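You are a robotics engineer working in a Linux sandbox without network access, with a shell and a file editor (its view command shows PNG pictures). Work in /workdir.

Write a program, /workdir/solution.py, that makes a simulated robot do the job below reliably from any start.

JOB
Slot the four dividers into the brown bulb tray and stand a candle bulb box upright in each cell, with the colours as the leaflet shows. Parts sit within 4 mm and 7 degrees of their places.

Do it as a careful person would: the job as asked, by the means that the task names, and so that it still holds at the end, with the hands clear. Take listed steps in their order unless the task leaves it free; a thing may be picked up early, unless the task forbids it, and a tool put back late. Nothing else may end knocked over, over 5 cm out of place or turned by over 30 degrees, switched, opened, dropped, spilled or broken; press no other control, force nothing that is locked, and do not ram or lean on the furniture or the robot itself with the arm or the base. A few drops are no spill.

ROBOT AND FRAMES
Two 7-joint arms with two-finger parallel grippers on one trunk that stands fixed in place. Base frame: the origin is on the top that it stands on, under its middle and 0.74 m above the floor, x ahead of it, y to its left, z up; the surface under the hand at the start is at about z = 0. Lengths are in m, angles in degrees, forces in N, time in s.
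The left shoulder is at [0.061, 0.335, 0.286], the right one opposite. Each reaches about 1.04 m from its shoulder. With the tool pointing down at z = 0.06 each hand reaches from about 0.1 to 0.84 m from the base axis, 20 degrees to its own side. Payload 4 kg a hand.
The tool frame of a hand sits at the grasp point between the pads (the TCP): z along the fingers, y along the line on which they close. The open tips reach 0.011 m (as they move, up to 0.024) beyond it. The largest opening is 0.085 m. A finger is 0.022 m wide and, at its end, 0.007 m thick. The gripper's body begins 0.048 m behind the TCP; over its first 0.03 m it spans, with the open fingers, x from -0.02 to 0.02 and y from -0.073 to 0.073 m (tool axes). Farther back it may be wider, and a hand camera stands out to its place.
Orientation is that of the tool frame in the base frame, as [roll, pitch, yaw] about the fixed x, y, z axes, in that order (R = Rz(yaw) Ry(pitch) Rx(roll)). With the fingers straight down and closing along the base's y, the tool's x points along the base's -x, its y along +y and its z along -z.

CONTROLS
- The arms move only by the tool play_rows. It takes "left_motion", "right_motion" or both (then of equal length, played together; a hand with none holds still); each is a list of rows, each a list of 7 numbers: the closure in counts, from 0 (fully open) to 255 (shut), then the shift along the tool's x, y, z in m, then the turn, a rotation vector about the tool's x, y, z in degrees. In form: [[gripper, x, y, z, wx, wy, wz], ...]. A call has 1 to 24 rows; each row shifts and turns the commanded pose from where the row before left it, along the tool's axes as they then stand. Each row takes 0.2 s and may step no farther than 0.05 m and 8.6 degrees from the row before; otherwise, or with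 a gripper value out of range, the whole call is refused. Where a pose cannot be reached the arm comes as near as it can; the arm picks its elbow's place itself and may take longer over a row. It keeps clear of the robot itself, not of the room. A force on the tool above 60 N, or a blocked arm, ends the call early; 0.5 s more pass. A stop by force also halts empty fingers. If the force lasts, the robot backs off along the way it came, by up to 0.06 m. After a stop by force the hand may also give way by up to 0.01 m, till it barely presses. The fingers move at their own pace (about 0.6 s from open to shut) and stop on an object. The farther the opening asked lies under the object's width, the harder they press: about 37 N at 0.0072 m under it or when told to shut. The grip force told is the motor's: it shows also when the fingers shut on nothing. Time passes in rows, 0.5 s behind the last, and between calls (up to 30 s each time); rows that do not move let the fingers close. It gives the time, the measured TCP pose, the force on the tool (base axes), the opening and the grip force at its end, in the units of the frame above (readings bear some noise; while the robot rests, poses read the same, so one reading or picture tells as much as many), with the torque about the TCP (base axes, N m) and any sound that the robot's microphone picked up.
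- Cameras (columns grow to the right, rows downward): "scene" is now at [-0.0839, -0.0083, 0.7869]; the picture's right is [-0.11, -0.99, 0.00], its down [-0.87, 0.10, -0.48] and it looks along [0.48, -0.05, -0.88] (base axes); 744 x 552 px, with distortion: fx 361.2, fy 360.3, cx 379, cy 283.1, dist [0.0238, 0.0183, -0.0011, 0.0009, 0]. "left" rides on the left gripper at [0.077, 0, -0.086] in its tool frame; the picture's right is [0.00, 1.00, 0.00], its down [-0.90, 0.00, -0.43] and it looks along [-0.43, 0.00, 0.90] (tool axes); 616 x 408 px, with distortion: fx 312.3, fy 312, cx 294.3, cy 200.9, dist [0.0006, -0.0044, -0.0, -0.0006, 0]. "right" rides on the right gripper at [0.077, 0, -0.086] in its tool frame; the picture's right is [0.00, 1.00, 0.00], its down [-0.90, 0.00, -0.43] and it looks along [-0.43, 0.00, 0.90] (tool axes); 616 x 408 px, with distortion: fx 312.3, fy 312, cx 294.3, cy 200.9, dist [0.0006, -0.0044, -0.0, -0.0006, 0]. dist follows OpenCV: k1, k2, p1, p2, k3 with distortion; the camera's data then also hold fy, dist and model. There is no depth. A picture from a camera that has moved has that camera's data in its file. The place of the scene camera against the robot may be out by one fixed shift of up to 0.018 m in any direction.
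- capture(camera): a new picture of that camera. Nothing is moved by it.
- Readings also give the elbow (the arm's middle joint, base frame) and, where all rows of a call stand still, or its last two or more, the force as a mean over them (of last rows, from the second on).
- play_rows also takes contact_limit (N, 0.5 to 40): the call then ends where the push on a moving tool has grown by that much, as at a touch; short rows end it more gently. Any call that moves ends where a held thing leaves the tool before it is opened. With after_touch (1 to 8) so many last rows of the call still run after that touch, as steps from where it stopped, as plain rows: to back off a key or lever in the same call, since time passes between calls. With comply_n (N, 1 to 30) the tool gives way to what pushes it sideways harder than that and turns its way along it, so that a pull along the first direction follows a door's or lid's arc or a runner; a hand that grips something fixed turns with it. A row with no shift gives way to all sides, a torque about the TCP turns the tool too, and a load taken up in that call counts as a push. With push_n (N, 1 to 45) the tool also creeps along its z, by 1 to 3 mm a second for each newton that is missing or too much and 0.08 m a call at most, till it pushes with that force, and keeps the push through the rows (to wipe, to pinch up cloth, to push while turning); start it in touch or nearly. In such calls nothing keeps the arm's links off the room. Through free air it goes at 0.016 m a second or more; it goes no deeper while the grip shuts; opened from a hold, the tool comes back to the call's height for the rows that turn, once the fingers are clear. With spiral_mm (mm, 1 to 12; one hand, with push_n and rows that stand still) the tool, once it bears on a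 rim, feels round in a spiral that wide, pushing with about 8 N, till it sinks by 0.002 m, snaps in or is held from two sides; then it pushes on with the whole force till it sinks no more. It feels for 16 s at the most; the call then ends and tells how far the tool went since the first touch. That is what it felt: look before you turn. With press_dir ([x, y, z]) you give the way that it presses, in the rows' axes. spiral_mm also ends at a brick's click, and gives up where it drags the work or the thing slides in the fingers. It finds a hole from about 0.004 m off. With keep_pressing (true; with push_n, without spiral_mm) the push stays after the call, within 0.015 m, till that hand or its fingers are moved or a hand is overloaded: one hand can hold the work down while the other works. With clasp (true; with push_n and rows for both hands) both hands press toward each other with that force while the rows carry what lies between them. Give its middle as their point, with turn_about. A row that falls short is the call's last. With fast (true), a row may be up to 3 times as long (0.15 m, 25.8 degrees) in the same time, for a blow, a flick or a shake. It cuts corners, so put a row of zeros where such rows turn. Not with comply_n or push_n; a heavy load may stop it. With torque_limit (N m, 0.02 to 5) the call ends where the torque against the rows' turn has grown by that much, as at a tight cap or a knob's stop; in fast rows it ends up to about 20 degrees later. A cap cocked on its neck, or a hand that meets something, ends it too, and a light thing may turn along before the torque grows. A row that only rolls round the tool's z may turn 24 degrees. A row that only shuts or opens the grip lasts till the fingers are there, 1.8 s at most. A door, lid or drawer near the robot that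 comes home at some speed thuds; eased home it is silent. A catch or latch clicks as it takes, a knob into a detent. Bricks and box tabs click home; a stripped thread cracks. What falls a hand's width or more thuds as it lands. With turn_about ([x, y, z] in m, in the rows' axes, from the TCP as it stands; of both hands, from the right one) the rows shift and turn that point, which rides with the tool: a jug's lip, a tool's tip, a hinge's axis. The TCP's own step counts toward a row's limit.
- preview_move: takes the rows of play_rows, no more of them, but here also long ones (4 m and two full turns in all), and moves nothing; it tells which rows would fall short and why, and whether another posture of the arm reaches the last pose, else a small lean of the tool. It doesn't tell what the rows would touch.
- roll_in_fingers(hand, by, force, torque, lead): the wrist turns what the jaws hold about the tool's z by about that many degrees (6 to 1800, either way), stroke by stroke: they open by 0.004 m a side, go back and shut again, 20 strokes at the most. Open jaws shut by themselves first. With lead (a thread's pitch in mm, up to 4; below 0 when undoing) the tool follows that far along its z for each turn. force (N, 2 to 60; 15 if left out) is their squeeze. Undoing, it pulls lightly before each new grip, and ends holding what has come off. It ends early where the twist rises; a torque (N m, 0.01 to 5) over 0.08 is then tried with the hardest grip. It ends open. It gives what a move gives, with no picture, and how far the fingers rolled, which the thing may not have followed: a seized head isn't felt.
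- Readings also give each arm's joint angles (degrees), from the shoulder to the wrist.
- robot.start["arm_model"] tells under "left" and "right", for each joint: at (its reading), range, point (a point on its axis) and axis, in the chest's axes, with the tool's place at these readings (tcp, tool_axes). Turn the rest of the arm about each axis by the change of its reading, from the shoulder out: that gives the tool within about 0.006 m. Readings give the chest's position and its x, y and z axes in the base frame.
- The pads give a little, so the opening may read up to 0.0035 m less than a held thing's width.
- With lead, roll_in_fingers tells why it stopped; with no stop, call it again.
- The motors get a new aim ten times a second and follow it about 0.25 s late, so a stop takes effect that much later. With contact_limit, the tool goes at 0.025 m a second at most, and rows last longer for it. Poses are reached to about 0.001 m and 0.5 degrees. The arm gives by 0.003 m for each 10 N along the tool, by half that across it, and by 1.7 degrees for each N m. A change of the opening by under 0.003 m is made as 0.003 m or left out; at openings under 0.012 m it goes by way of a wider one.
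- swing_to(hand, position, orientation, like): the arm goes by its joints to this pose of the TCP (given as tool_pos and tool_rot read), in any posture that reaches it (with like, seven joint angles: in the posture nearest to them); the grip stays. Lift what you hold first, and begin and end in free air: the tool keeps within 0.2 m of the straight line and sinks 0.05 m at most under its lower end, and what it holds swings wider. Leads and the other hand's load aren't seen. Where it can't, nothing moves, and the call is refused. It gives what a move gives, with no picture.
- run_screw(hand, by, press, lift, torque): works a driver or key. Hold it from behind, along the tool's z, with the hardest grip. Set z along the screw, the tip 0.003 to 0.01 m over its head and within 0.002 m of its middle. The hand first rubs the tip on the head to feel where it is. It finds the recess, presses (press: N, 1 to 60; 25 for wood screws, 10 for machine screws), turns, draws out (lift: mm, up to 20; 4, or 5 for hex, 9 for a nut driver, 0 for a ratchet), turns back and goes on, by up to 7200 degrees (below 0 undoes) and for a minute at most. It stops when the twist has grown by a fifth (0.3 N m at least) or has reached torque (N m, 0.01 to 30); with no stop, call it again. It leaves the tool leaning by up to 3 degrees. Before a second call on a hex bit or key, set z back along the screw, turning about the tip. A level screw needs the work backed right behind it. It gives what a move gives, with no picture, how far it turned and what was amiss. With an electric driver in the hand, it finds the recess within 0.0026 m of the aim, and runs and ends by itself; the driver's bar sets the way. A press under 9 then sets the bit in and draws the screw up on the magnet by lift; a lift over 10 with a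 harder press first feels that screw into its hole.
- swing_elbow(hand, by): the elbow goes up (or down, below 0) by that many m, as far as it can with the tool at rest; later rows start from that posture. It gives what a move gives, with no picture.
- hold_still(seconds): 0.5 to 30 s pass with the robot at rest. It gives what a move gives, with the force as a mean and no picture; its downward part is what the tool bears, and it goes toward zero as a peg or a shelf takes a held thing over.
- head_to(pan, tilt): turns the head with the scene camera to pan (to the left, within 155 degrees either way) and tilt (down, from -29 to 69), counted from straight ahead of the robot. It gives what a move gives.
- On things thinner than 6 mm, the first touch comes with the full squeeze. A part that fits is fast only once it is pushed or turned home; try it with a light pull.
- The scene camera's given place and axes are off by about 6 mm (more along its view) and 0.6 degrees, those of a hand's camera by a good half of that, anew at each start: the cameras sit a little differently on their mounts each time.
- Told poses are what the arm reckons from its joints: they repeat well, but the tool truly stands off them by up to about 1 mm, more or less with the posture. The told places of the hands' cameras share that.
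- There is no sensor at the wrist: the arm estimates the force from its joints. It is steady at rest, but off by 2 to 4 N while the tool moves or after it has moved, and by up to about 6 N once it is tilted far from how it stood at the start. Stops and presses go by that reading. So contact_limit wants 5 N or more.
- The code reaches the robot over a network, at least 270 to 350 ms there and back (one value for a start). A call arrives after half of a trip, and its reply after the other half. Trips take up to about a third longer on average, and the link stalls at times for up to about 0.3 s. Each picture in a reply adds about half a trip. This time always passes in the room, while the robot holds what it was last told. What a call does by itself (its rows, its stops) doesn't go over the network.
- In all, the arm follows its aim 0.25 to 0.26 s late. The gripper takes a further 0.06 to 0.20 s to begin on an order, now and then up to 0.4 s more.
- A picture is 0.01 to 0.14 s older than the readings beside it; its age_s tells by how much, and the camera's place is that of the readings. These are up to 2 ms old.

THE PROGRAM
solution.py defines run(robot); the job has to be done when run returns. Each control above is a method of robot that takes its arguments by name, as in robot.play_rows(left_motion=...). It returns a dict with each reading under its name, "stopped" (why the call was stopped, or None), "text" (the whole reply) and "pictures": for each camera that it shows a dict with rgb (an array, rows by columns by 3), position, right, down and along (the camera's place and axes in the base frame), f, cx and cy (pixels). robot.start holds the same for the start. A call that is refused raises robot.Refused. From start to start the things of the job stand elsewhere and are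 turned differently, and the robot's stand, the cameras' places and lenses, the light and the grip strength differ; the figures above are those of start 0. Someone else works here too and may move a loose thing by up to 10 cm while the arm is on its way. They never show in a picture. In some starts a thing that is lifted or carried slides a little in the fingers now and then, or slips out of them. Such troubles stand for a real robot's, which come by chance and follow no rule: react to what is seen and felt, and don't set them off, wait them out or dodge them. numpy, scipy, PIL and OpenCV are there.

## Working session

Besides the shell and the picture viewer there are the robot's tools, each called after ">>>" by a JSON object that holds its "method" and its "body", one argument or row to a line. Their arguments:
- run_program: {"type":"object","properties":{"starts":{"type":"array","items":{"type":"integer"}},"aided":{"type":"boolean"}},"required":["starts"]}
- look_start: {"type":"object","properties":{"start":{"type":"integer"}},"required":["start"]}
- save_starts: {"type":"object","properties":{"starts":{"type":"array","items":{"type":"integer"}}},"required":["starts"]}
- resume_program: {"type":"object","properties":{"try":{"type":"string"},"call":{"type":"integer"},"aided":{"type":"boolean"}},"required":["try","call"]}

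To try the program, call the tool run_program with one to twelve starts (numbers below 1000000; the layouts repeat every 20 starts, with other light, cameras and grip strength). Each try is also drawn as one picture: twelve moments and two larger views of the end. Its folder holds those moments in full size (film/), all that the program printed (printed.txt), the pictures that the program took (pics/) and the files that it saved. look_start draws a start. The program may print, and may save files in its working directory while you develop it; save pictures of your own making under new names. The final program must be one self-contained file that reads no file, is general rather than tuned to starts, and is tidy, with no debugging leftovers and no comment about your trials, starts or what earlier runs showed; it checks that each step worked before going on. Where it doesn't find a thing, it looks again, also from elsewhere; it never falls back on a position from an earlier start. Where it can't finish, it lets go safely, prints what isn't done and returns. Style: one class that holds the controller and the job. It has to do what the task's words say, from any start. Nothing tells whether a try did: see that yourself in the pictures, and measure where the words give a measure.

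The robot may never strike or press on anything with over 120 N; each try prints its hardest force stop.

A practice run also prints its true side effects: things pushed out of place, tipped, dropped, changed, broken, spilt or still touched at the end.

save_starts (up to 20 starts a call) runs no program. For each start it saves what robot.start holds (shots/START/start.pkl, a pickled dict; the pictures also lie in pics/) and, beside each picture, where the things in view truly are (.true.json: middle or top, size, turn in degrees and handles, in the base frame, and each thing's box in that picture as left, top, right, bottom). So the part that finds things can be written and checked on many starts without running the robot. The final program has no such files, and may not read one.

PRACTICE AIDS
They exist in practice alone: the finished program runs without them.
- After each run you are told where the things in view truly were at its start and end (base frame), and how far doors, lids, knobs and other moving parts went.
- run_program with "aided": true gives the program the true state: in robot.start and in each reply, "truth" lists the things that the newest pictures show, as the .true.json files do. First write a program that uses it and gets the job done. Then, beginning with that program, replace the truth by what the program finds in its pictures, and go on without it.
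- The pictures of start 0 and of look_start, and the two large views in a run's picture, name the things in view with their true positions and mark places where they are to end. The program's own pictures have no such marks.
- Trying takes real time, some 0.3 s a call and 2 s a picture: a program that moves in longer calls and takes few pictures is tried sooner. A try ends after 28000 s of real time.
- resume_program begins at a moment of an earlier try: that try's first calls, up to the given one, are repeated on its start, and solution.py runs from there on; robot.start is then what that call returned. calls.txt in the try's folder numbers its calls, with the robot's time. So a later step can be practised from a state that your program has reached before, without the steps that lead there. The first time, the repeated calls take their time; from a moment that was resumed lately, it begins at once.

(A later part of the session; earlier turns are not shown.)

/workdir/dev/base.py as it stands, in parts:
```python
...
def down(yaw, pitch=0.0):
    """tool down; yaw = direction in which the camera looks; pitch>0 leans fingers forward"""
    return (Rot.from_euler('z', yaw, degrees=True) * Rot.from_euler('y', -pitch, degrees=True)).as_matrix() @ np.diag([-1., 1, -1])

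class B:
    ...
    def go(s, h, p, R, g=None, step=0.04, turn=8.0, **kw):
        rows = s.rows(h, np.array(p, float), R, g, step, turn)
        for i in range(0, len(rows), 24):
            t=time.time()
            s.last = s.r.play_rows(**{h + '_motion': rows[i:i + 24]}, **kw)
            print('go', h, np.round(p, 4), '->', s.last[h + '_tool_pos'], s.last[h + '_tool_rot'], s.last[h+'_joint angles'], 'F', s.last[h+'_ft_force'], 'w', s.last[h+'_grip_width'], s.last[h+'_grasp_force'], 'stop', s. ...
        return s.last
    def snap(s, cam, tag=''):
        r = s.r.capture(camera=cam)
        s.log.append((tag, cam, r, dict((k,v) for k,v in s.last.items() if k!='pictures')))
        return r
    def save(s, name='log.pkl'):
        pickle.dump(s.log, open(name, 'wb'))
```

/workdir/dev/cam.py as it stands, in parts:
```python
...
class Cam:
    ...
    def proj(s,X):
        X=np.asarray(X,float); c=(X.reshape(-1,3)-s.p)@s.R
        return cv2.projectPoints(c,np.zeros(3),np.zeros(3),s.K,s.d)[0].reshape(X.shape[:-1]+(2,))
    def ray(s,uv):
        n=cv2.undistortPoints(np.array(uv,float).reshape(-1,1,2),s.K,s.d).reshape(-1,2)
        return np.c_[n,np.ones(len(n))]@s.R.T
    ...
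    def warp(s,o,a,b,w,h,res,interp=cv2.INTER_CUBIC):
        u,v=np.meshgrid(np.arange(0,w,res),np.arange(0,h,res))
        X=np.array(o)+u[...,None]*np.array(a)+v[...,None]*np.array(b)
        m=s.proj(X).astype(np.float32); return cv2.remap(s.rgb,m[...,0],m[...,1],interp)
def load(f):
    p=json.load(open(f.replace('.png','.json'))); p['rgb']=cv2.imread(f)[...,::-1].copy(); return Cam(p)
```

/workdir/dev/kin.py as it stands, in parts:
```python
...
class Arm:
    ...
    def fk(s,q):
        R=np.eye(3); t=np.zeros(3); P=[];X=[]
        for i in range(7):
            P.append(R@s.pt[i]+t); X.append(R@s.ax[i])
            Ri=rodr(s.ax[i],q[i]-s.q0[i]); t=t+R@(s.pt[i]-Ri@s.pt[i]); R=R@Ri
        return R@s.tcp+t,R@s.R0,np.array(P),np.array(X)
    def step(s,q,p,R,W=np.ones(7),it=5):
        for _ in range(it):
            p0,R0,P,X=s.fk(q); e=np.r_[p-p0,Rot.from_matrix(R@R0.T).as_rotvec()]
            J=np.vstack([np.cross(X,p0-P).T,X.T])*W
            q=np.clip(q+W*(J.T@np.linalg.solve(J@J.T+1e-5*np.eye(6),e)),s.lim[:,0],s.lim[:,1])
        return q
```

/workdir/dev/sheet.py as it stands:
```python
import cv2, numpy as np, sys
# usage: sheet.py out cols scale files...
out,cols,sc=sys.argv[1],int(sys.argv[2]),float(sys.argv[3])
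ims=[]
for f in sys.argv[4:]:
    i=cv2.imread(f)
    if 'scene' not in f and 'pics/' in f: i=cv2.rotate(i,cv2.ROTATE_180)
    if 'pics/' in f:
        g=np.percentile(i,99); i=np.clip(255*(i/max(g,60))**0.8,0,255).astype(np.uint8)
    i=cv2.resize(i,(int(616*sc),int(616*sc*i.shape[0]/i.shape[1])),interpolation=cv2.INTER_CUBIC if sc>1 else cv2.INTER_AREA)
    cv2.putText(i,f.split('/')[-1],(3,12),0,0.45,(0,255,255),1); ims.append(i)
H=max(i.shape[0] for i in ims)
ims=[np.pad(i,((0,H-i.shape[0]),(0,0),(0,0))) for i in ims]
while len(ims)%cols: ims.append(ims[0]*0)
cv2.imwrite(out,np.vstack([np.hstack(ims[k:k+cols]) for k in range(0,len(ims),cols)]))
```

```bash
cd /workdir; cut -c1-190 runs/003_start0/printed.txt | sed -e 's/ w 0.0851.*stop/ stop/' | head -95
```

```text
go right [ 0.4  -0.35  0.33] -> [0.3999, -0.3497, 0.3302] [179.9, 0.2, 179.9] [-64.6, 32.2, -96.8, 96.2, 32.0, 88.1, 145.4] F [2.5, -0.1, -0.8] stop None [] clock 1.3 real 0.6
go left [0.33 0.   0.25] -> [0.3301, 0.0002, 0.2499] [179.9, 0.0, 180.0] [30.9, 21.7, -27.5, 93.3, 10.7, 67.8, 119.2] F [-1.8, 1.9, 0.3] stop None [] clock 3.0 real 0.7
go left [ 0.34  -0.005  0.22 ] -> [0.3396, -0.0047, 0.2199] [179.9, -0.1, 180.0] [31.2, 24.7, -26.9, 94.8, 12.2, 63.5, 118.5] F [-1.1, 1.0, 1.0] stop None [] clock 4.0 real 0.4
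  rest [0.3397, -0.0046, 0.2204] [-180.0, 0.0, 180.0]
go left [ 0.34  -0.005  0.16 ] -> [0.341, -0.0057, 0.1598] [179.9, 0.0, 180.0] [32.3, 29.4, -25.7, 100.3, 15.3, 53.9, 115.9] F [-1.1, 0.8, 1.1] stop None [] clock 7.1 real 0.6
  rest [0.3408, -0.0058, 0.1597] [-180.0, 0.0, 180.0]
go left [ 0.36  -0.005  0.12 ] -> [0.3599, -0.0047, 0.1201] [-180.0, -0.1, 180.0] [31.8, 34.2, -24.2, 100.8, 17.8, 48.8, 115.9] F [-1.4, 0.8, 1.3] stop None [] clock 10.2 real 0
  rest [0.3599, -0.0047, 0.1205] [-180.0, 0.0, 180.0]
go left [0.36  0.045 0.14 ] -> [0.3597, 0.0456, 0.1398] [-179.8, 0.1, 180.0] [25.8, 28.3, -24.5, 106.7, 15.3, 48.0, 122.0] F [-2.1, 0.1, 0.8] stop None [] clock 13.3 real 0.6
  rest [0.3597, 0.0449, 0.1391] [180.0, 0.0, 180.0]
go left [ 0.36  -0.055  0.14 ] -> [0.3603, -0.0553, 0.1409] [179.8, 0.0, 180.0] [37.0, 36.5, -23.9, 91.3, 17.0, 56.0, 113.5] F [-2.1, 0.9, 1.4] stop None [] clock 16.6 real 0.7
  rest [0.3603, -0.0548, 0.1405] [-180.0, 0.0, -180.0]
go left [ 0.34  -0.005  0.14 ] -> [0.3399, -0.0051, 0.1402] [-179.9, 0.1, -135.1] [41.6, 29.0, -12.1, 102.5, 7.9, 49.1, 77.7] F [-1.1, 1.2, 1.0] stop None [] clock 20.4 real 0.9
  rest [0.3399, -0.0051, 0.1402] [-179.8, 0.1, -135.0]
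go left [ 0.34  -0.005  0.14 ] -> [0.3397, -0.0053, 0.1399] [179.9, 0.0, -89.9] [49.2, 28.4, -1.1, 102.7, 0.7, 49.0, 39.3] F [-1.6, 1.1, 0.8] stop None [] clock 24.2 real 0.9
  rest [0.3398, -0.0051, 0.1397] [179.9, 0.1, -90.1]
go left [0.34  0.035 0.14 ] -> [0.3403, 0.0356, 0.1407] [179.9, -0.1, -90.1] [45.1, 25.2, -1.5, 108.4, 0.7, 46.4, 43.1] F [-1.2, -0.8, 0.6] stop None [] clock 27.3 real 0.6
  rest [0.3403, 0.0353, 0.1405] [179.9, 0.1, -90.1]
go left [ 0.34  -0.005  0.2  ] -> [0.3397, -0.0048, 0.2002] [-179.9, -0.1, -89.5] [49.7, 23.3, -0.4, 97.8, 0.2, 58.7, 39.4] F [0.6, 0.8, 1.9] stop None [] clock 30.4 real 0.6
  rest [0.3395, -0.0049, 0.2] [-179.9, -0.2, -89.6]
go left [ 0.34  -0.005  0.16 ] -> [0.3404, -0.005, 0.1591] [179.9, 0.0, -45.1] [56.3, 26.6, 9.2, 101.5, -5.3, 52.3, 0.3] F [-0.3, 1.0, 1.4] stop None [] clock 34.2 real 0.9
  rest [0.3405, -0.0049, 0.1595] [179.9, 0.0, -45.3]
go left [ 0.34  -0.005  0.16 ] -> [0.34, -0.0054, 0.1603] [-179.9, 0.1, 0.3] [65.2, 27.4, 21.8, 101.6, -12.2, 53.6, -38.6] F [-1.1, -0.1, -0.1] stop None [] clock 38.0 real 0.9
  rest [0.34, -0.0051, 0.1604] [-179.9, 0.1, 0.1]
go left [ 0.34  -0.005  0.16 ] -> [0.3402, -0.0052, 0.1603] [-179.9, 20.2, -90.0] [58.8, 37.7, 2.1, 84.6, 10.0, 75.0, 29.0] F [-0.8, 0.4, 0.8] stop None [] clock 43.1 real 1.5
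  rest [0.3401, -0.0053, 0.1604] [-179.8, 20.2, -89.7]
go left [ 0.34  -0.005  0.16 ] -> [0.3397, -0.0051, 0.1604] [-179.6, 19.9, 179.8] [50.8, 22.7, -14.9, 113.5, 37.0, 41.0, 88.5] F [-1.1, 0.7, 0.3] stop None [] clock 48.1 real 1.
  rest [0.3405, -0.0048, 0.1604] [-179.7, 19.9, 179.9]
go left [ 0.38  -0.005  0.16 ] -> [0.3796, -0.0052, 0.1614] [-179.9, -14.6, 179.8] [21.7, 40.9, -31.9, 83.7, 9.9, 70.3, 127.4] F [-1.3, 2.8, 0.9] stop None [] clock 51.8 real 0.
  rest [0.3797, -0.005, 0.1602] [-180.0, -15.1, 179.8]
go left [ 0.34  -0.005  0.15 ] -> [0.3401, -0.0052, 0.1495] [179.9, 0.3, -179.7] [30.8, 30.7, -28.3, 101.3, 18.1, 52.4, 112.8] F [0.3, 1.1, 0.4] stop None [] clock 54.8 real 0.6
[0.001, 0, 0, 0, 0, 0] [0.3389, -0.0053, 0.1495] [179.9, 0.1, -179.7]
[0.001, 0, 0, 0, 0, 0] [0.3379, -0.0051, 0.1497] [179.9, 0.1, -179.7]
[0.001, 0, 0, 0, 0, 0] [0.3368, -0.005, 0.1496] [179.9, 0.1, -179.7]
[-0.001, 0, 0, 0, 0, 0] [0.3382, -0.005, 0.1498] [179.9, 0.1, -179.7]
[-0.001, 0, 0, 0, 0, 0] [0.3392, -0.0053, 0.1497] [179.9, 0.1, -179.7]
[-0.001, 0, 0, 0, 0, 0] [0.3403, -0.0053, 0.1495] [179.9, 0.1, -179.7]
[0, 0.0003, 0, 0, 0, 0] [0.3402, -0.0054, 0.1494] [179.9, 0.1, -179.7]
[0, 0.0003, 0, 0, 0, 0] [0.3402, -0.0043, 0.1494] [179.9, 0.1, -179.7]
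[0, 0.0003, 0, 0, 0, 0] [0.3401, -0.0044, 0.1494] [179.9, 0.1, -179.7]
[0, 0.0003, 0, 0, 0, 0] [0.3401, -0.0044, 0.1494] [179.9, 0.1, -179.7]
[0, -0.0003, 0, 0, 0, 0] [0.3401, -0.0044, 0.1494] [179.9, 0.1, -179.7]
[0, -0.0003, 0, 0, 0, 0] [0.3401, -0.0044, 0.1494] [179.9, 0.1, -179.7]
[0, -0.0003, 0, 0, 0, 0] [0.3401, -0.0044, 0.1494] [179.9, 0.1, -179.7]
[0, -0.0003, 0, 0, 0, 0] [0.3402, -0.0056, 0.1495] [179.9, 0.1, -179.7]
[0, 0, 0, 0.3, 0, 0] [0.3403, -0.0053, 0.1493] [-179.6, 0.1, -179.7]
[0, 0, 0, 0.3, 0, 0] [0.3403, -0.0054, 0.1495] [-179.6, 0.1, -179.7]
[0, 0, 0, 0.3, 0, 0] [0.3401, -0.0051, 0.1493] [-179.2, 0.0, -179.7]
[0, 0, 0, 0, 0, 0] [0.3402, -0.0053, 0.1494] [-179.1, 0.0, -179.7]
[0, 0, 0, 0, 0, 0] [0.3402, -0.0053, 0.1494] [-179.1, 0.0, -179.7]
[0, 0, 0, 0, 0, 0] [0.3402, -0.0053, 0.1494] [-179.1, 0.0, -179.7]
{'stopped': None, 'text': 'every row is in reach', 'every row is in reach': '', 'truth': [{'name': 'long divider', 'centre': [0.363, 0.2, 0.039], 'size': [0.191, 0.003, 0.058], 'yaw': -110.0
go left [0.34 0.   0.3 ] -> [0.3392, 0.0007, 0.3005] [-179.8, 0.4, 179.8] [26.2, 20.5, -33.5, 86.2, 11.7, 76.3, 119.5] F [-2.0, 0.4, 2.7] stop None [] clock 78.2 real 0.7
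go left [0.4  0.35 0.3 ] -> [0.3992, 0.3498, 0.3015] [179.8, -0.1, -179.8] [-44.0, 9.2, -46.8, 100.7, 7.3, 73.2, 175.2] F [-2.2, -0.7, 0.6] stop None [] clock 81.3 real 1.3
go right [0.33 0.   0.25] -> [0.3301, -0.0006, 0.25] [-180.0, 0.0, 179.9] [9.2, 34.0, -66.8, 92.8, 32.2, 74.9, 98.7] F [0.5, -2.1, -0.1] stop None [] clock 84.8 real 1.8
go right [ 0.34  -0.005  0.22 ] -> [0.3396, -0.0047, 0.2195] [-179.9, -0.1, -179.7] [9.1, 36.3, -65.1, 95.5, 34.6, 71.1, 98.6] F [0.3, -0.4, 1.4] stop None [] clock 86.8 real 0.
  rest [0.3396, -0.0047, 0.2196] [-179.9, -0.1, -179.7]
go right [ 0.34  -0.005  0.16 ] -> [0.3397, -0.0048, 0.1593] [-179.9, 0.0, 179.9] [11.6, 40.3, -60.5, 101.2, 39.4, 62.7, 94.1] F [1.2, -1.9, 2.0] stop None [] clock 89.8 real 0.
  rest [0.3399, -0.0051, 0.1599] [-179.9, 0.0, 179.8]
go right [ 0.36  -0.005  0.12 ] -> [0.3593, -0.0046, 0.1196] [-179.9, -0.1, 179.9] [12.6, 44.7, -56.8, 101.5, 43.4, 58.9, 93.7] F [-0.7, -0.6, 2.0] stop None [] clock 92.9 real 
  rest [0.3595, -0.0049, 0.1201] [-179.9, 0.0, 179.8]
go right [0.36  0.045 0.14 ] -> [0.3602, 0.0453, 0.1403] [-179.9, 0.0, -179.7] [19.1, 46.2, -56.5, 92.4, 41.8, 64.8, 94.0] F [-0.4, -1.3, -1.1] stop None [] clock 95.9 real 0.6
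  rest [0.36, 0.045, 0.1403] [180.0, 0.1, -179.7]
go right [ 0.36  -0.055  0.14 ] -> [0.3597, -0.0552, 0.1395] [179.8, 0.2, 179.8] [3.1, 40.1, -61.0, 107.4, 41.8, 58.0, 97.5] F [-0.3, -0.1, -0.2] stop None [] clock 99.4 real 0.
  rest [0.3598, -0.0551, 0.1395] [179.8, 0.2, 179.8]
go right [ 0.34  -0.005  0.14 ] -> [0.3402, -0.0047, 0.1399] [179.7, -0.3, -134.9] [8.4, 48.4, -69.6, 102.4, 49.3, 66.5, 130.9] F [1.1, -2.2, -0.2] stop None [] clock 103.2 real
  rest [0.3404, -0.0051, 0.14] [179.7, -0.2, -135.1]
go right [ 0.34  -0.005  0.14 ] -> [0.3399, -0.0045, 0.14] [-179.6, 0.2, -89.6] [6.5, 55.0, -79.1, 103.0, 57.3, 73.6, 169.2] F [1.5, -2.1, -0.5] stop None [] clock 107.0 real 0.
  rest [0.3399, -0.0046, 0.1401] [-179.6, 0.1, -89.7]
go right [0.34  0.035 0.14 ] -> [0.3396, 0.035, 0.1403] [179.8, -0.1, -90.1] [12.6, 56.5, -76.9, 96.4, 56.7, 75.6, 169.2] F [0.4, -2.3, 1.8] stop None [] clock 110.1 real 0.6
  rest [0.3398, 0.0348, 0.1405] [179.8, 0.0, -90.2]
go right [ 0.34  -0.005  0.2  ] -> [0.3399, -0.0053, 0.1998] [179.9, 0.0, -89.8] [4.8, 52.0, -85.2, 97.5, 52.4, 81.7, 172.4] F [0.9, 1.7, -3.0] stop None [] clock 113.1 real 0.6
  rest [0.34, -0.0047, 0.1991] [179.8, -0.2, -89.8]
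go right [ 0.34  -0.005  0.16 ] -> [0.3391, -0.0049, 0.1794] [-179.8, 0.1, -66.8] [13.2, 83.6, -119.3, 100.0, 77.5, 117.3, 175.3] F [0.8, -1.3, 0.0] stop None [] clock 116.8 rea
  rest [0.3391, -0.0049, 0.1797] [-179.8, 0.0, -66.8]
go right [ 0.34  -0.005  0.16 ] -> [0.3382, -0.0059, 0.1794] [-179.8, 0.0, -66.3] [13.2, 83.5, -119.3, 100.2, 77.4, 117.3, 175.5] F [1.2, -0.7, 0.1] stop None [] clock 119.6 rea
  rest [0.3382, -0.0059, 0.1794] [-179.8, 0.0, -66.3]
go right [ 0.34  -0.005  0.16 ] -> [0.3396, -0.0042, 0.1601] [180.0, 20.1, -90.2] [-2.0, 86.1, -118.7, 116.2, 82.4, 95.8, 153.5] F [-0.1, -2.5, 1.5] stop None [] clock 123.1 rea
  rest [0.3396, -0.0042, 0.16] [180.0, 20.0, -90.1]
go right [ 0.34  -0.005  0.16 ] -> [0.3402, -0.005, 0.1596] [179.9, 20.4, 179.9] [14.3, 65.6, -97.0, 113.9, 81.0, 98.9, 51.8] F [-0.2, -1.7, 1.3] stop None [] clock 128.1 real 1
  rest [0.3402, -0.0051, 0.1594] [179.9, 20.4, -179.9]
go right [ 0.38  -0.005  0.16 ] -> [0.3804, -0.005, 0.1597] [-179.9, -15.5, 179.8] [4.3, 75.9, -99.4, 83.6, 61.1, 100.2, 86.7] F [-1.3, -3.1, -0.7] stop None [] clock 131.7 real
  rest [0.3803, -0.005, 0.1599] [-179.8, -15.2, 179.8]
go right [ 0.34  -0.005  0.15 ] -> [0.3397, -0.006, 0.1499] [179.6, -0.1, -179.8] [5.9, 69.0, -97.0, 102.3, 68.0, 91.6, 70.3] F [1.6, -0.8, -0.1] stop None [] clock 134.8 real 0
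go right [0.34 0.   0.3 ] -> [0.339, 0.0019, 0.2999] [-179.9, 0.5, 179.7] [7.2, 52.3, -99.2, 85.0, 53.0, 100.5, 81.0] F [-0.7, 0.3, -0.7] stop None [] clock 137.8 real 0.7
clock: 141.2
left_tool_pos: [0.3994, 0.3488, 0.3019]
left_tool_rot: [179.6, 0.0, -179.9]
left_ft_force: [-1.1, -0.7, 0.0]
left_moment: [0.03, -0.16, -0.02]
left_grip_width: 0.0851
left_grasp_force: 0.0
left_joint angles: [-43.6, 9.2, -46.7, 100.7, 7.3, 73.2, 175.0]
left_elbow: [0.0999, 0.3779, 0.702]
right_tool_pos: [0.4032, -0.2717, 0.3024]
```

```bash
cd /workdir; cat > dev/t3.py <<'E'
import sys; sys.path.insert(0,'dev')
from cam import *; from kin import *
from scipy.optimize import least_squares
from scipy.sparse import lil_matrix
L=[x for x in pickle.load(open('runs/003_start0/log.pkl','rb')) if x[0]=='v']
V=[]
for tag,h,r,l in L:
    c=Cam(r['pictures'][h]); c.h=h; c.tp=np.array(l[h+'_tool_pos']); c.tR=Rot.from_euler('xyz',l[h+'_tool_rot'],degrees=True).as_matrix(); c.q=l[h+'_joint angles']; V.append(c)
    print(h,(c.tR.T@(c.p-c.tp)).round(4), Rot.from_matrix(c.tR.T@c.R).as_euler('xyz',degrees=True).round(2), r['pictures'][h]['age_s'])
ims=[c.warp([0.34+0.065,-0.005+0.11,0.071],[0,-1,0],[-1,0,0],0.22,0.13,0.0003) for c in [V[i] for i in (1,2,6,10,15,20)]]
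im=np.vstack([np.hstack(ims[k:k+2]) for k in (0,2,4)])[...,::-1]; im=np.clip(im*1.6,0,255).astype(np.uint8); cv2.imwrite('v/a.png',im)
E
python3 dev/t3.py
```

```text
left [ 0.0767  0.0009 -0.0859] [-2.545e+01  6.000e-02  8.987e+01] 0.074
left [ 0.0769  0.0009 -0.0861] [-2.544e+01  5.000e-02  8.989e+01] 0.102
left [ 0.0767  0.0006 -0.0858] [-2.544e+01  7.000e-02  8.987e+01] 0.085
left [ 0.0768  0.0008 -0.086 ] [-2.543e+01  5.000e-02  8.987e+01] 0.077
left [ 0.0769  0.0009 -0.0858] [-2.547e+01  5.000e-02  8.987e+01] 0.083
left [ 0.0761  0.0005 -0.0859] [-25.47   0.12  89.94] 0.103
left [ 0.0759  0.0001 -0.0857] [-2.550e+01 -1.000e-02  8.989e+01] 0.104
left [ 0.0761  0.0003 -0.0858] [-2.551e+01 -1.000e-02  8.988e+01] 0.08
left [ 0.0762 -0.0003 -0.0858] [-2.558e+01  8.000e-02  8.987e+01] 0.075
left [ 0.0762 -0.0009 -0.0858] [-2.555e+01  1.000e-02  8.987e+01] 0.096
left [ 0.0771 -0.0007 -0.0858] [-25.52  -0.09  89.91] 0.1
left [ 0.0763 -0.0003 -0.0857] [-25.52   0.1   89.95] 0.074
left [ 0.077   0.0009 -0.0858] [-2.548e+01  5.000e-02  8.994e+01] 0.095
left [ 0.0765  0.0007 -0.0858] [-2.544e+01 -1.000e-02  8.991e+01] 0.079
right [ 0.0776 -0.0008 -0.086 ] [-2.547e+01  8.000e-02  8.986e+01] 0.077
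right [ 0.0772 -0.0005 -0.0861] [-2.546e+01  8.000e-02  8.984e+01] 0.099
right [ 0.0773 -0.0001 -0.0862] [-2.546e+01  8.000e-02  8.986e+01] 0.071
right [ 0.0772 -0.0005 -0.0861] [-2.539e+01  3.000e-02  8.990e+01] 0.076
right [ 0.0773 -0.0003 -0.0864] [-25.45  -0.    89.87] 0.092
right [ 0.0774  0.0005 -0.0862] [-2.547e+01  2.000e-02  8.990e+01] 0.077
right [ 0.0768  0.0006 -0.0859] [-2.557e+01  5.000e-02  8.996e+01] 0.084
right [ 0.0771  0.0003 -0.0861] [-2.549e+01  4.000e-02  8.984e+01] 0.086
right [ 0.0774  0.0004 -0.0861] [-2.557e+01  4.000e-02  8.985e+01] 0.088
right [ 0.0769  0.0006 -0.0856] [-2.556e+01  3.000e-02  8.990e+01] 0.082
right [ 0.0766  0.0006 -0.0859] [-2.556e+01  1.000e-02  8.988e+01] 0.076
right [ 0.0769  0.0005 -0.0863] [-25.51   0.13  89.87] 0.079
right [ 0.0772 -0.0005 -0.0865] [-25.43   0.11  89.88] 0.09
right [ 0.0771 -0.0003 -0.086 ] [-2.543e+01  8.000e-02  8.988e+01] 0.077
```

View /workdir/v/a.png

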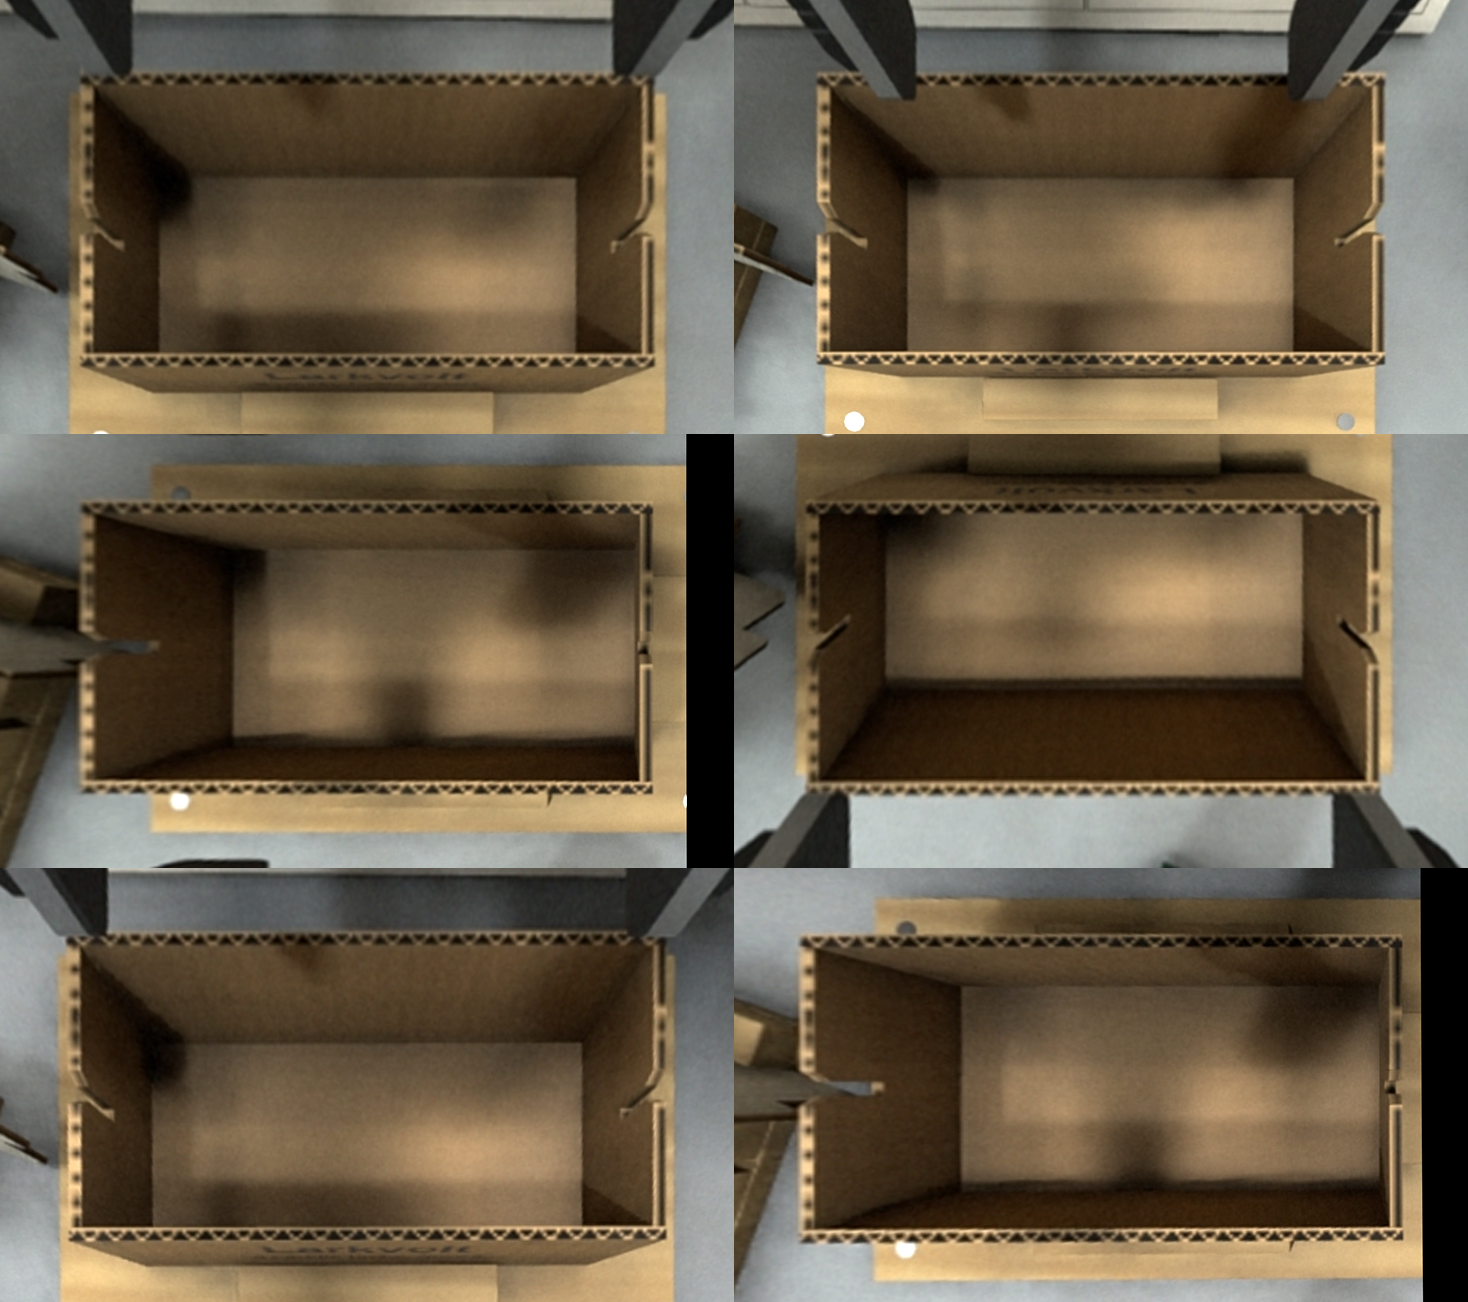

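```bash
cd /workdir; cat > dev/ba.py <<'E'
import sys; sys.path.insert(0,'dev')
from cam import *; from kin import *
from scipy.optimize import least_squares
from scipy.sparse import lil_matrix
import scipy.sparse as sp, scipy.sparse.linalg as spl
L=[x for x in pickle.load(open('runs/003_start0/log.pkl','rb')) if x[0]=='v']
V=[]
for tag,h,r,l in L:
    c=Cam(r['pictures'][h]); c.h=h; c.tp=np.array(l[h+'_tool_pos']); c.tR=Rot.from_euler('xyz',l[h+'_tool_rot'],degrees=True).as_matrix(); c.q=l[h+'_joint angles']; V.append(c)
# patches on known planes, matched after rectification
res=0.00025
def patch(c,X,a,b,n):
    return cv2.cvtColor(c.warp(X-a*n*res-b*n*res,a,b,(2*n+0.5)*res,(2*n+0.5)*res,res),cv2.COLOR_RGB2GRAY).astype(np.float32)
sift=cv2.SIFT_create(contrastThreshold=0.015)
m=np.ones((408,616),np.uint8)*255
cv2.fillPoly(m,[np.array([(0,408),(0,310),(120,300),(150,240),(200,240),(200,380),(385,380),(385,240),(435,240),(470,300),(616,310),(616,408)])],0)
for c in V:
    g=cv2.cvtColor(c.rgb,cv2.COLOR_RGB2GRAY); g=np.clip(g*1.6,0,255).astype(np.uint8)
    k,d=cv2.SIFT_create(0,3,0.015,10,1.6,True).detectAndCompute(g,m); c.uv=np.array([x.pt for x in k]); c.des=d; c.rays=c.ray(c.uv); c.rays/=np.linalg.norm(c.rays,axis=1)[:,None]
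par={}
def find(a):
    while par.setdefault(a,a)!=a: a=par[a]
    return a
for i in range(len(V)):
    for j in range(i):
        a,b=V[i],V[j]
        for m1,m2 in cv2.BFMatcher().knnMatch(a.des,b.des,k=2):
            if m1.distance<0.65*m2.distance:
                r1,r2=a.rays[m1.queryIdx],b.rays[m1.trainIdx]; n=np.cross(r1,r2)
                if abs(n@(a.p-b.p))/np.linalg.norm(n)<0.005: par[find((i,m1.queryIdx))]=find((j,m1.trainIdx))
T={}
for k in list(par): T.setdefault(find(k),[]).append(k)
obs=[];X=[]
for t in T.values():
    if len(t)<3 or len({i for i,_ in t})<len(t): continue
    A=sum(np.eye(3)-np.outer(V[i].rays[k],V[i].rays[k]) for i,k in t); bb=sum((np.eye(3)-np.outer(V[i].rays[k],V[i].rays[k]))@V[i].p for i,k in t)
    if np.linalg.eigvalsh(A)[0]<0.03: continue
    x=np.linalg.solve(A,bb)
    if max(np.linalg.norm(V[i].proj(x)-V[i].uv[k]) for i,k in t)>12: continue
    for i,k in t:
        r=V[i].rays[k]@V[i].R; obs.append((i,len(X),r[0]/r[2],r[1]/r[2]))
    X.append(x)
obs=np.array(obs);X=np.array(X);ci=obs[:,0].astype(int);pi=obs[:,1].astype(int);print(len(X),len(obs),np.bincount(ci))
def solve(poses,npar,prior):
    x=np.zeros(npar);XX=X.copy()
    def r(x,XX):
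        P,R=poses(x); c=np.einsum('ni,nij->nj',XX[pi]-P[ci],R[ci]); return ((c[:,:2]/c[:,2:]-obs[:,2:])*312).ravel()
    for it in range(14):
        r0=r(x,XX); e=np.repeat(np.linalg.norm(r0.reshape(-1,2),axis=1),2); w=1/np.sqrt(1+(e/max(0.4,5*0.6**it))**2)
        Jx=np.array([(r(x+1e-6*d,XX)-r0)/1e-6 for d in np.eye(npar)]).T
        Jp=np.array([(r(x,XX+1e-6*d)-r0)/1e-6 for d in np.eye(3)]).T
        Jp=sp.csr_matrix((Jp.ravel(),(np.repeat(np.arange(len(r0)),3),(np.repeat(pi,2)[:,None]*3+np.arange(3)).ravel())))
        J=sp.diags(w)@sp.hstack([sp.csr_matrix(Jx),Jp]); pr=np.r_[prior**-2.0*0.1,np.ones(XX.size)*1e-3]
        d=spl.spsolve((J.T@J+sp.diags(pr)).tocsc(),-J.T@(w*r0)-pr*np.r_[x,np.zeros(XX.size)]); x=x+d[:npar]; XX=XX+d[npar:].reshape(-1,3)
    print('median err',np.median(e)); return x,XX
hi=np.array([c.h=='right' for c in V]).astype(int)
CP=np.array([c.p for c in V]);CR=np.array([c.R for c in V]);TP=np.array([c.tp for c in V]);TR=np.array([c.tR for c in V])
Rn=Rot.from_euler('xyz',[-25.5,0,90],degrees=True).as_matrix(); P2=TP+TR@np.array([0.077,0,-0.086]); R2=TR@Rn
out={}
for name,P,R in (('cam',CP,CR),('tool',P2,R2)):
    def poses(x):
        o=x[:12].reshape(2,6)[hi]; e=x[12:].reshape(-1,6) if len(x)>12 else np.zeros((len(V),6))
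        return P+np.einsum('nij,nj->ni',R,o[:,:3])+e[:,:3], Rot.from_rotvec(e[:,3:]).as_matrix()@R@Rot.from_rotvec(o[:,3:]).as_matrix()
    x,_=solve(poses,12,np.ones(12)*0.01); print(name,(x.reshape(2,6)*[1e3,1e3,1e3,57.3,57.3,57.3]).round(2))
    x,XX=solve(poses,12+6*len(V),np.r_[np.ones(12)*0.01,np.tile([5e-4]*3+[1.5e-3]*3,len(V))]); y=(x.reshape(-1,6)*[1e3,1e3,1e3,57.3,57.3,57.3]); print(y[:2].round(2), y[2:].std(0).round(2))
    out[name]=y[2:]; out[name+'p']=poses(x)
np.set_printoptions(suppress=True,linewidth=200)
print(np.c_[out['cam'],out['tool'],(CP-P2)*1e3].round(2))
pickle.dump(out,open('v/ba.pkl','wb'))
E
python3 dev/ba.py
```

```text
438 2399 [131  95 100  85  84  72  80  57  87  64  23  65 135  96 137 102  86  80
  75  73  82  52  85  88  91  49 125 100]
median err 0.36100471526885486
cam [[-0.59 -0.06 -6.68 -0.04  0.11  0.02]
 [ 0.4   1.35  1.48  0.46 -0.23  0.08]]
median err 0.17997846521611643
[[ 0.81  0.48 -6.55  0.05  0.07 -0.03]
 [ 0.63  1.97  1.88  0.51 -0.23  0.04]] [0.38 0.47 0.13 0.03 0.03 0.02]
median err 0.34246714814623996
tool [[ 0.94  0.77 -6.71  0.01  0.09 -0.11]
 [ 0.53  2.01  1.1   0.53 -0.19 -0.06]]
median err 0.1798717130375602
[[ 1.07  1.   -6.63  0.07  0.06 -0.05]
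 [ 0.52  2.06  1.28  0.53 -0.21  0.02]] [0.16 0.19 0.15 0.03 0.03 0.03]
[[ 0.2  -0.64  0.14 -0.01  0.02  0.    0.21 -0.12  0.17  0.02  0.02  0.02  0.3   0.9  -0.1 ]
 [ 0.11 -0.52 -0.16  0.   -0.01  0.02 -0.06 -0.05  0.03  0.01 -0.01  0.03  0.1   0.9   0.1 ]
 [ 0.07 -0.4   0.08 -0.05  0.01 -0.02  0.15 -0.26 -0.03 -0.03  0.01  0.    0.3   0.6  -0.2 ]
 [ 0.06 -0.31  0.04 -0.03 -0.03 -0.01  0.09  0.05  0.07 -0.02 -0.02  0.02  0.2   0.8   0.  ]
 [ 0.09 -0.44 -0.09 -0.   -0.02 -0.   -0.1  -0.07 -0.13  0.01 -0.04  0.02  0.1   0.9  -0.2 ]
 [-0.28 -0.24 -0.16 -0.   -0.05  0.   -0.09  0.   -0.12  0.04 -0.02 -0.03  0.27  1.04 -0.06]
 [-0.24 -0.37  0.01 -0.01  0.02  0.02  0.02 -0.07 -0.06 -0.03 -0.01  0.02 -0.12  1.15 -0.27]
 [-0.23 -0.43  0.08  0.01  0.03  0.01 -0.11 -0.32  0.07 -0.    0.    0.02 -0.32  0.95 -0.17]
 [-0.22 -0.    0.05 -0.05  0.06  0.    0.29  0.09  0.11 -0.02  0.08  0.03  0.31  0.8  -0.17]
 [-0.71 -0.72 -0.18 -0.02  0.01 -0.   -0.13 -0.17 -0.18 -0.01  0.01  0.02  0.03  1.23 -0.2 ]
 [-0.61 -0.97  0.01 -0.02  0.04 -0.03 -0.01 -0.55  0.07  0.03 -0.01 -0.05  0.05  0.72 -0.17]
 [-0.4  -0.13  0.15 -0.03  0.04  0.02  0.06 -0.09  0.15 -0.04  0.06 -0.01  0.27  0.76 -0.02]
 [-0.04 -0.48  0.03 -0.04 -0.01  0.02 -0.09 -0.01 -0.19 -0.06 -0.05 -0.02  0.07  0.87 -0.15]
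 [ 0.12 -0.3  -0.05 -0.04  0.03 -0.02  0.25 -0.11 -0.07 -0.07  0.03 -0.04  0.44  0.72 -0.29]
 [-0.02  0.58 -0.02  0.05 -0.01 -0.   -0.18 -0.11 -0.14  0.04 -0.03  0.   -0.55 -0.85 -0.03]
 [-0.45  0.61  0.08  0.03  0.01 -0.04 -0.28  0.12  0.    0.03 -0.   -0.01 -0.2  -0.52  0.1 ]
 [-0.23  0.53  0.07  0.01  0.01 -0.02 -0.13  0.34  0.08  0.01 -0.01 -0.01 -0.3  -0.12  0.2 ]
 [-0.34  0.55  0.34  0.05  0.02 -0.01 -0.06  0.01  0.22  0.01  0.05 -0.03 -0.15 -0.5   0.13]
 [-0.07  0.5  -0.05  0.05 -0.01 -0.   -0.06  0.09  0.18 -0.01 -0.01  0.   -0.3  -0.27  0.37]
 [ 0.1   0.12 -0.22  0.04 -0.06  0.   -0.28  0.09 -0.13  0.   -0.08 -0.02 -0.59  0.06  0.23]
 [ 0.47  0.22 -0.12 -0.   -0.04  0.01 -0.08  0.23 -0.23  0.02 -0.03 -0.07 -0.6   0.15 -0.06]
 [ 0.41  0.24 -0.07  0.04 -0.01 -0.02  0.17 -0.03 -0.09  0.01 -0.01  0.02 -0.33 -0.1   0.1 ]
 [ 0.34  0.52 -0.06 -0.02 -0.01 -0.   -0.01  0.11  0.11 -0.01 -0.    0.03 -0.37 -0.4   0.13]
 [ 0.82  0.44  0.01  0.04 -0.04  0.02  0.27  0.15 -0.38  0.04 -0.02  0.   -0.56 -0.11 -0.4 ]
 [ 0.67  0.38 -0.    0.02 -0.04  0.01  0.02  0.32 -0.1   0.03 -0.03  0.01 -0.68  0.13 -0.1 ]
 [ 0.78  0.38 -0.09 -0.06 -0.03  0.03  0.26  0.29  0.23 -0.07  0.01  0.07 -0.52 -0.03  0.32]
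 [-0.27  0.45 -0.13 -0.03  0.02  0.01 -0.08 -0.01  0.17 -0.03  0.02  0.03 -0.35 -0.47  0.43]
 [-0.12  0.44  0.33  0.01  0.04 -0.02 -0.04  0.08  0.2   0.04  0.04 -0.05 -0.14 -0.28  0.02]]
```

```bash
cd /workdir; cat > dev/x3.py <<'E'

def run(robot):
    b = B(robot)
    A={h:Arm(robot.start,h) for h in ('left','right')}
    def swing(h,p,R):
        a=A[h]; p=np.array(p,float); w=p-0.309*R[:,2]-a.pt[1]; az=np.arctan2(w[1],w[0]); sg=-1 if h=='left' else 1
        best=None
        for j7 in (-120,0,120):
            q=a.step(np.r_[sg*az,np.radians([20,0,100,0,60,j7])],p,R,W=np.array([1,1,0,1,1,1,1]),it=40)
            e=np.linalg.norm(a.fk(q)[0]-p)+np.linalg.norm(a.fk(q)[1]-R)
            if best is None or e<best[0]: best=(e,q)
        q=np.degrees(best[1]); t=b.last['clock']
        try:
            b.last=robot.swing_to(hand=h,position=p.tolist(),orientation=Rot.from_matrix(R).as_euler('xyz',degrees=True).tolist(),like=q.tolist())
        except robot.Refused as e: print('refused',e)
        print(h,p,round(best[0],4),q.round(1),b.last[h+'_joint angles'],b.last[h+'_tool_pos'],b.last[h+'_tool_rot'],b.last['stopped'],round(b.last['clock']-t,1))
    swing('right',[0.45,-0.25,0.33],down(0))
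    swing('left',[0.3,0.15,0.25],down(-155,30)); b.snap('left')
    swing('left',[0.3,0.15,0.35],down(-155,55)); b.snap('left')
    swing('left',[0.1,0.02+0.13,0.3],down(-120,10)); b.snap('left')
    swing('left',[0.35,0.15,0.3],down(-90,60))
    swing('right',[0.35,-0.15,0.25],down(0)); b.snap('left')
    swing('right',[0.35,-0.15,0.25],down(90)); b.snap('left')
    b.go('right',[0.35,-0.15,0.25],down(90),g=255); b.snap('left')
    b.go('right',[0.35,-0.15,0.25],down(90),g=130); b.snap('left')
    b.save()
E
cat dev/base.py dev/kin.py dev/x3.py > solution.py
```

```text
(no output)
```

>>> {"method": "run_program", "body": {
  "starts": [0],
  "aided": true
}}

```text
start 0: the program ran to its end; ended at 50 s after 16 calls; force stops 0; side effects: none; picture: runs/004_start0/film.png
truly, at the start (base frame, m): long divider middle [0.363, 0.2, 0.039], turned -110.0 degrees; short divider middle [0.251, 0.241, 0.039], turned -110.0 degrees; short divider middle [0.288, 0.227, 0.039], turned -110.0 degrees; short divider middle [0.326, 0.214, 0.039], turned -110.0 degrees; green candle bulb box middle [0.438, -0.342, 0.05], turned 166.0 degrees; blue candle bulb box middle [0.267, -0.37, 0.05], turned 9.0 degrees; blue candle bulb box middle [0.351, -0.308, 0.05], turned 167.0 degrees; orange candle bulb box middle [0.173, -0.401, 0.05], turned -64.0 degrees; orange candle bulb box middle [0.389, -0.446, 0.05], turned 60.0 degrees; blue candle bulb box middle [0.382, -0.208, 0.05], turned 157.0 degrees; blue candle bulb box middle [0.268, -0.248, 0.05], turned 179.0 degrees; green candle bulb box middle [0.192, -0.044, 0.05], turned 156.0 degrees; bulb tray leaflet middle [0.552, 0.051, 0.133], turned -91.0 degrees; brown bulb tray middle [0.34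, -0.005, 0.04], turned -90.0 degrees; divider rack middle [0.307, 0.221, 0.013], turned -110.0 degrees
truly, at the end (base frame, m): long divider middle [0.363, 0.2, 0.039], turned -110.0 degrees; short divider middle [0.251, 0.241, 0.039], turned -110.0 degrees; short divider middle [0.288, 0.227, 0.039], turned -110.0 degrees; short divider middle [0.326, 0.214, 0.039], turned -110.0 degrees; green candle bulb box middle [0.438, -0.342, 0.05], turned 166.0 degrees; blue candle bulb box middle [0.267, -0.37, 0.05], turned 9.0 degrees; blue candle bulb box middle [0.351, -0.308, 0.05], turned 167.0 degrees; orange candle bulb box middle [0.173, -0.401, 0.05], turned -64.0 degrees; orange candle bulb box middle [0.389, -0.446, 0.05], turned 60.0 degrees; blue candle bulb box middle [0.382, -0.208, 0.05], turned 157.0 degrees; blue candle bulb box middle [0.268, -0.248, 0.05], turned 179.0 degrees; green candle bulb box middle [0.192, -0.044, 0.05], turned 156.0 degrees; brown bulb tray middle [0.34, -0.005, 0.04], turned -90.0 degrees; divider rack middle [0.307, 0.221, 0.013], turned -110.0 degrees; bulb tray leaflet middle [0.552, 0.051, 0.133], turned -91.0 degrees; black thumb nut middle [0.357, 0.481, 0.008], turned -90.0 degrees
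right [ 0.45 -0.25  0.33] 0.0 [ 11.4  12.3   0.   88.3   0.   79.5 168.6] [9.9, 12.3, -2.1, 88.2, 0.6, 79.5, 168.1] [0.45, -0.25, 0.3299] [-179.8, 0.0, -179.8] None 4.5
left [0.3  0.15 0.25] 0.0 [ 16.6  18.2   0.  104.1 -19.6  81.6 -34.6] [17.6, 18.0, 1.6, 104.3, -20.0, 81.7, -33.7] [0.3, 0.1504, 0.2502] [179.6, 29.9, 24.7] None 9.7
left [0.3  0.15 0.35] 0.0 [  8.6  26.9   0.   88.2 -29.3 111.9 -32.8] [9.3, 27.0, 0.9, 88.2, -29.4, 112.2, -32.3] [0.2999, 0.1501, 0.3497] [-180.0, 55.0, 24.7] None 3.0
left [0.1  0.15 0.3 ] 0.0 [  62.9  -21.9    0.   125.    -8.8   71.6 -120.5] [58.5, -21.9, -2.5, 125.0, -10.0, 71.9, -118.2] [0.1004, 0.1502, 0.2999] [179.9, 10.0, 60.0] None 5.8
left [0.35 0.15 0.3 ] 0.0 [-17.1  13.7   0.  126.  -58.   77.5 -39.2] [-16.5, 13.7, 0.8, 126.1, -58.1, 77.6, -39.1] [0.3503, 0.15, 0.3001] [-179.9, 60.1, 90.2] None 5.4
right [ 0.35 -0.15  0.25] 0.0 [ 31.6   8.4   0.  108.6   0.   63.  148.4] [29.3, 8.4, -2.6, 108.6, 0.4, 62.9, 148.0] [0.3502, -0.1496, 0.2501] [179.9, 0.1, -179.9] None 2.0
right [ 0.35 -0.15  0.25] 0.0 [  31.6    8.4    0.   108.6    0.    63.  -121.6] [34.3, 8.3, 3.1, 108.7, -0.6, 63.1, -120.7] [0.3497, -0.1501, 0.2501] [179.9, 0.0, -89.8] None 15.0
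go right [ 0.35 -0.15  0.25] -> [0.3498, -0.1501, 0.25] [179.9, 0.0, -90.2] [34.3, 8.3, 3.2, 108.7, -0.6, 63.1, -121.2] F [-0.7, -0.9, 0.0] w 0.0 26.9 stop None [] clock 47.3 real 0.7
go right [ 0.35 -0.15  0.25] -> [0.3504, -0.1503, 0.2495] [-179.8, 0.0, -89.8] [34.4, 8.2, 3.1, 108.9, -0.3, 62.8, -121.0] F [-0.7, 0.3, 0.6] w 0.0414 0.0 stop None [] clock 49.3 real 0.7
```

```bash
cd /workdir; P=runs/004_start0/pics; ls $P; python3 dev/sheet.py v/a.png 3 0.9 $(ls $P/*left.png | tail -7 | sed 6d)
```

```text
000_left.json
000_left.png
000_right.json
000_right.png
000_scene.json
000_scene.png
004_left.json
004_left.png
006_left.json
006_left.png
009_left.json
009_left.png
013_left.json
013_left.png
016_left.json
016_left.png
018_left.json
018_left.png
020_left.json
020_left.png
```

View /workdir/v/a.png

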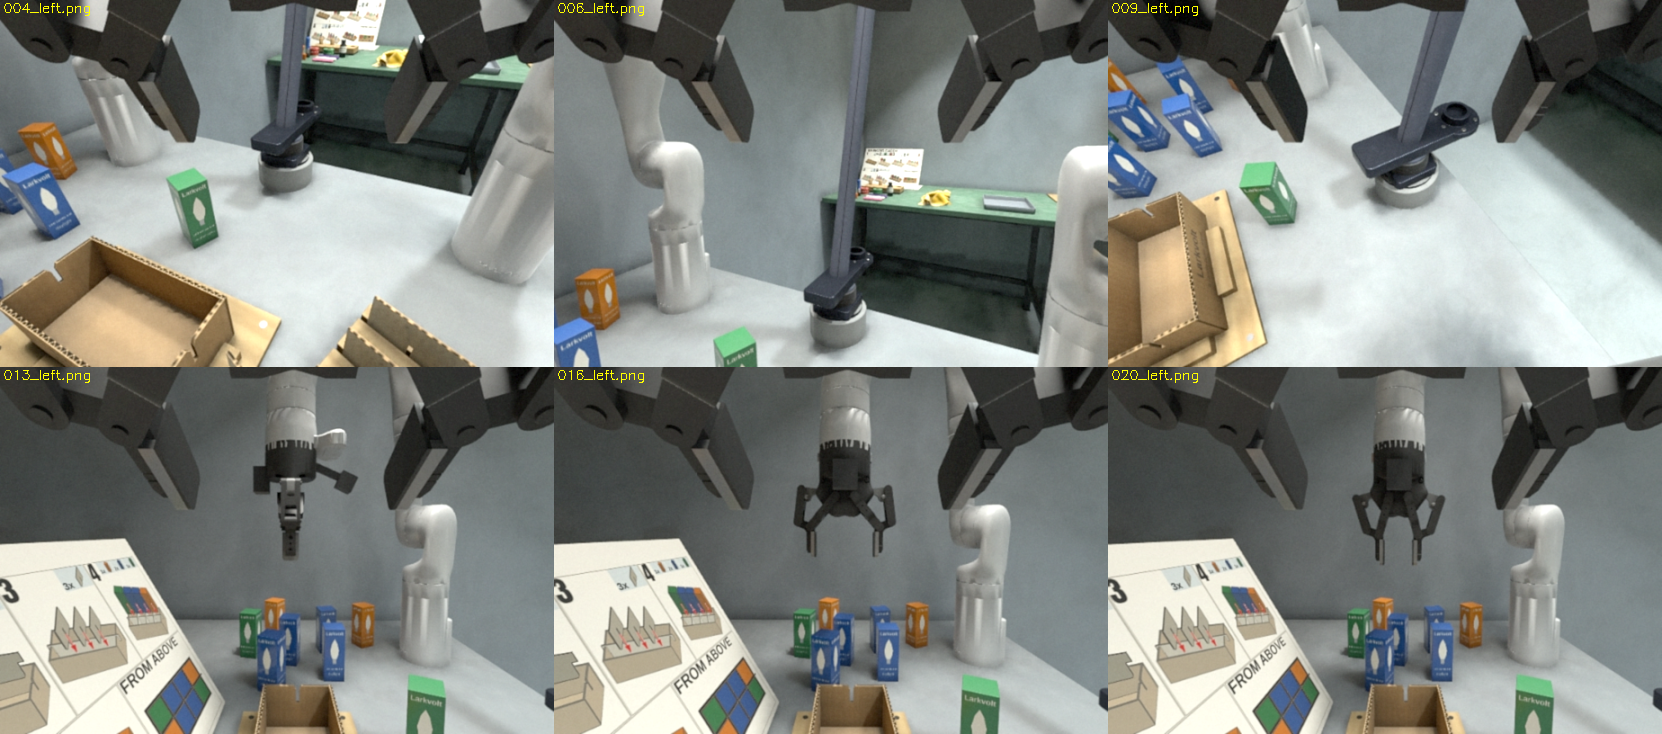

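```bash
cd /workdir; cat > dev/t4.py <<'E'
import sys; sys.path.insert(0,'dev')
from cam import *
P='runs/004_start0/pics/'
def grid(im,step):
    im=np.clip(255*(im[...,::-1]/200.)**0.7,0,255).astype(np.uint8).copy()
    for k in range(0,im.shape[1],step): im[::5,k]=(0,0,255)
    for k in range(0,im.shape[0],step): im[k,::5]=(0,0,255)
    return im
ims=[grid(load(P+f).warp([0.35+0.12,-0.15,0.25+0.24],[-1,0,0],[0,0,-1],0.24,0.28,0.0005),40) for f in ['013_left.png','016_left.png','020_left.png']]
a=np.hstack(ims)
ims=[grid(load(P+f).warp([0.12,0,0.28],[-1,0,0],[0,0,-1],0.24,0.28,0.0005),40) for f in ['009_left.png','006_left.png']]+[grid(load(P+'018_left.png').warp([0.35+0.12,-0.15,0.25+0.24],[-1,0,0],[0,0,-1],0.24,0.28,0.0005),40)]
cv2.imwrite('v/a.png',np.vstack([a,np.hstack(ims)]))
E
python3 dev/t4.py
```

```text
(no output)
```

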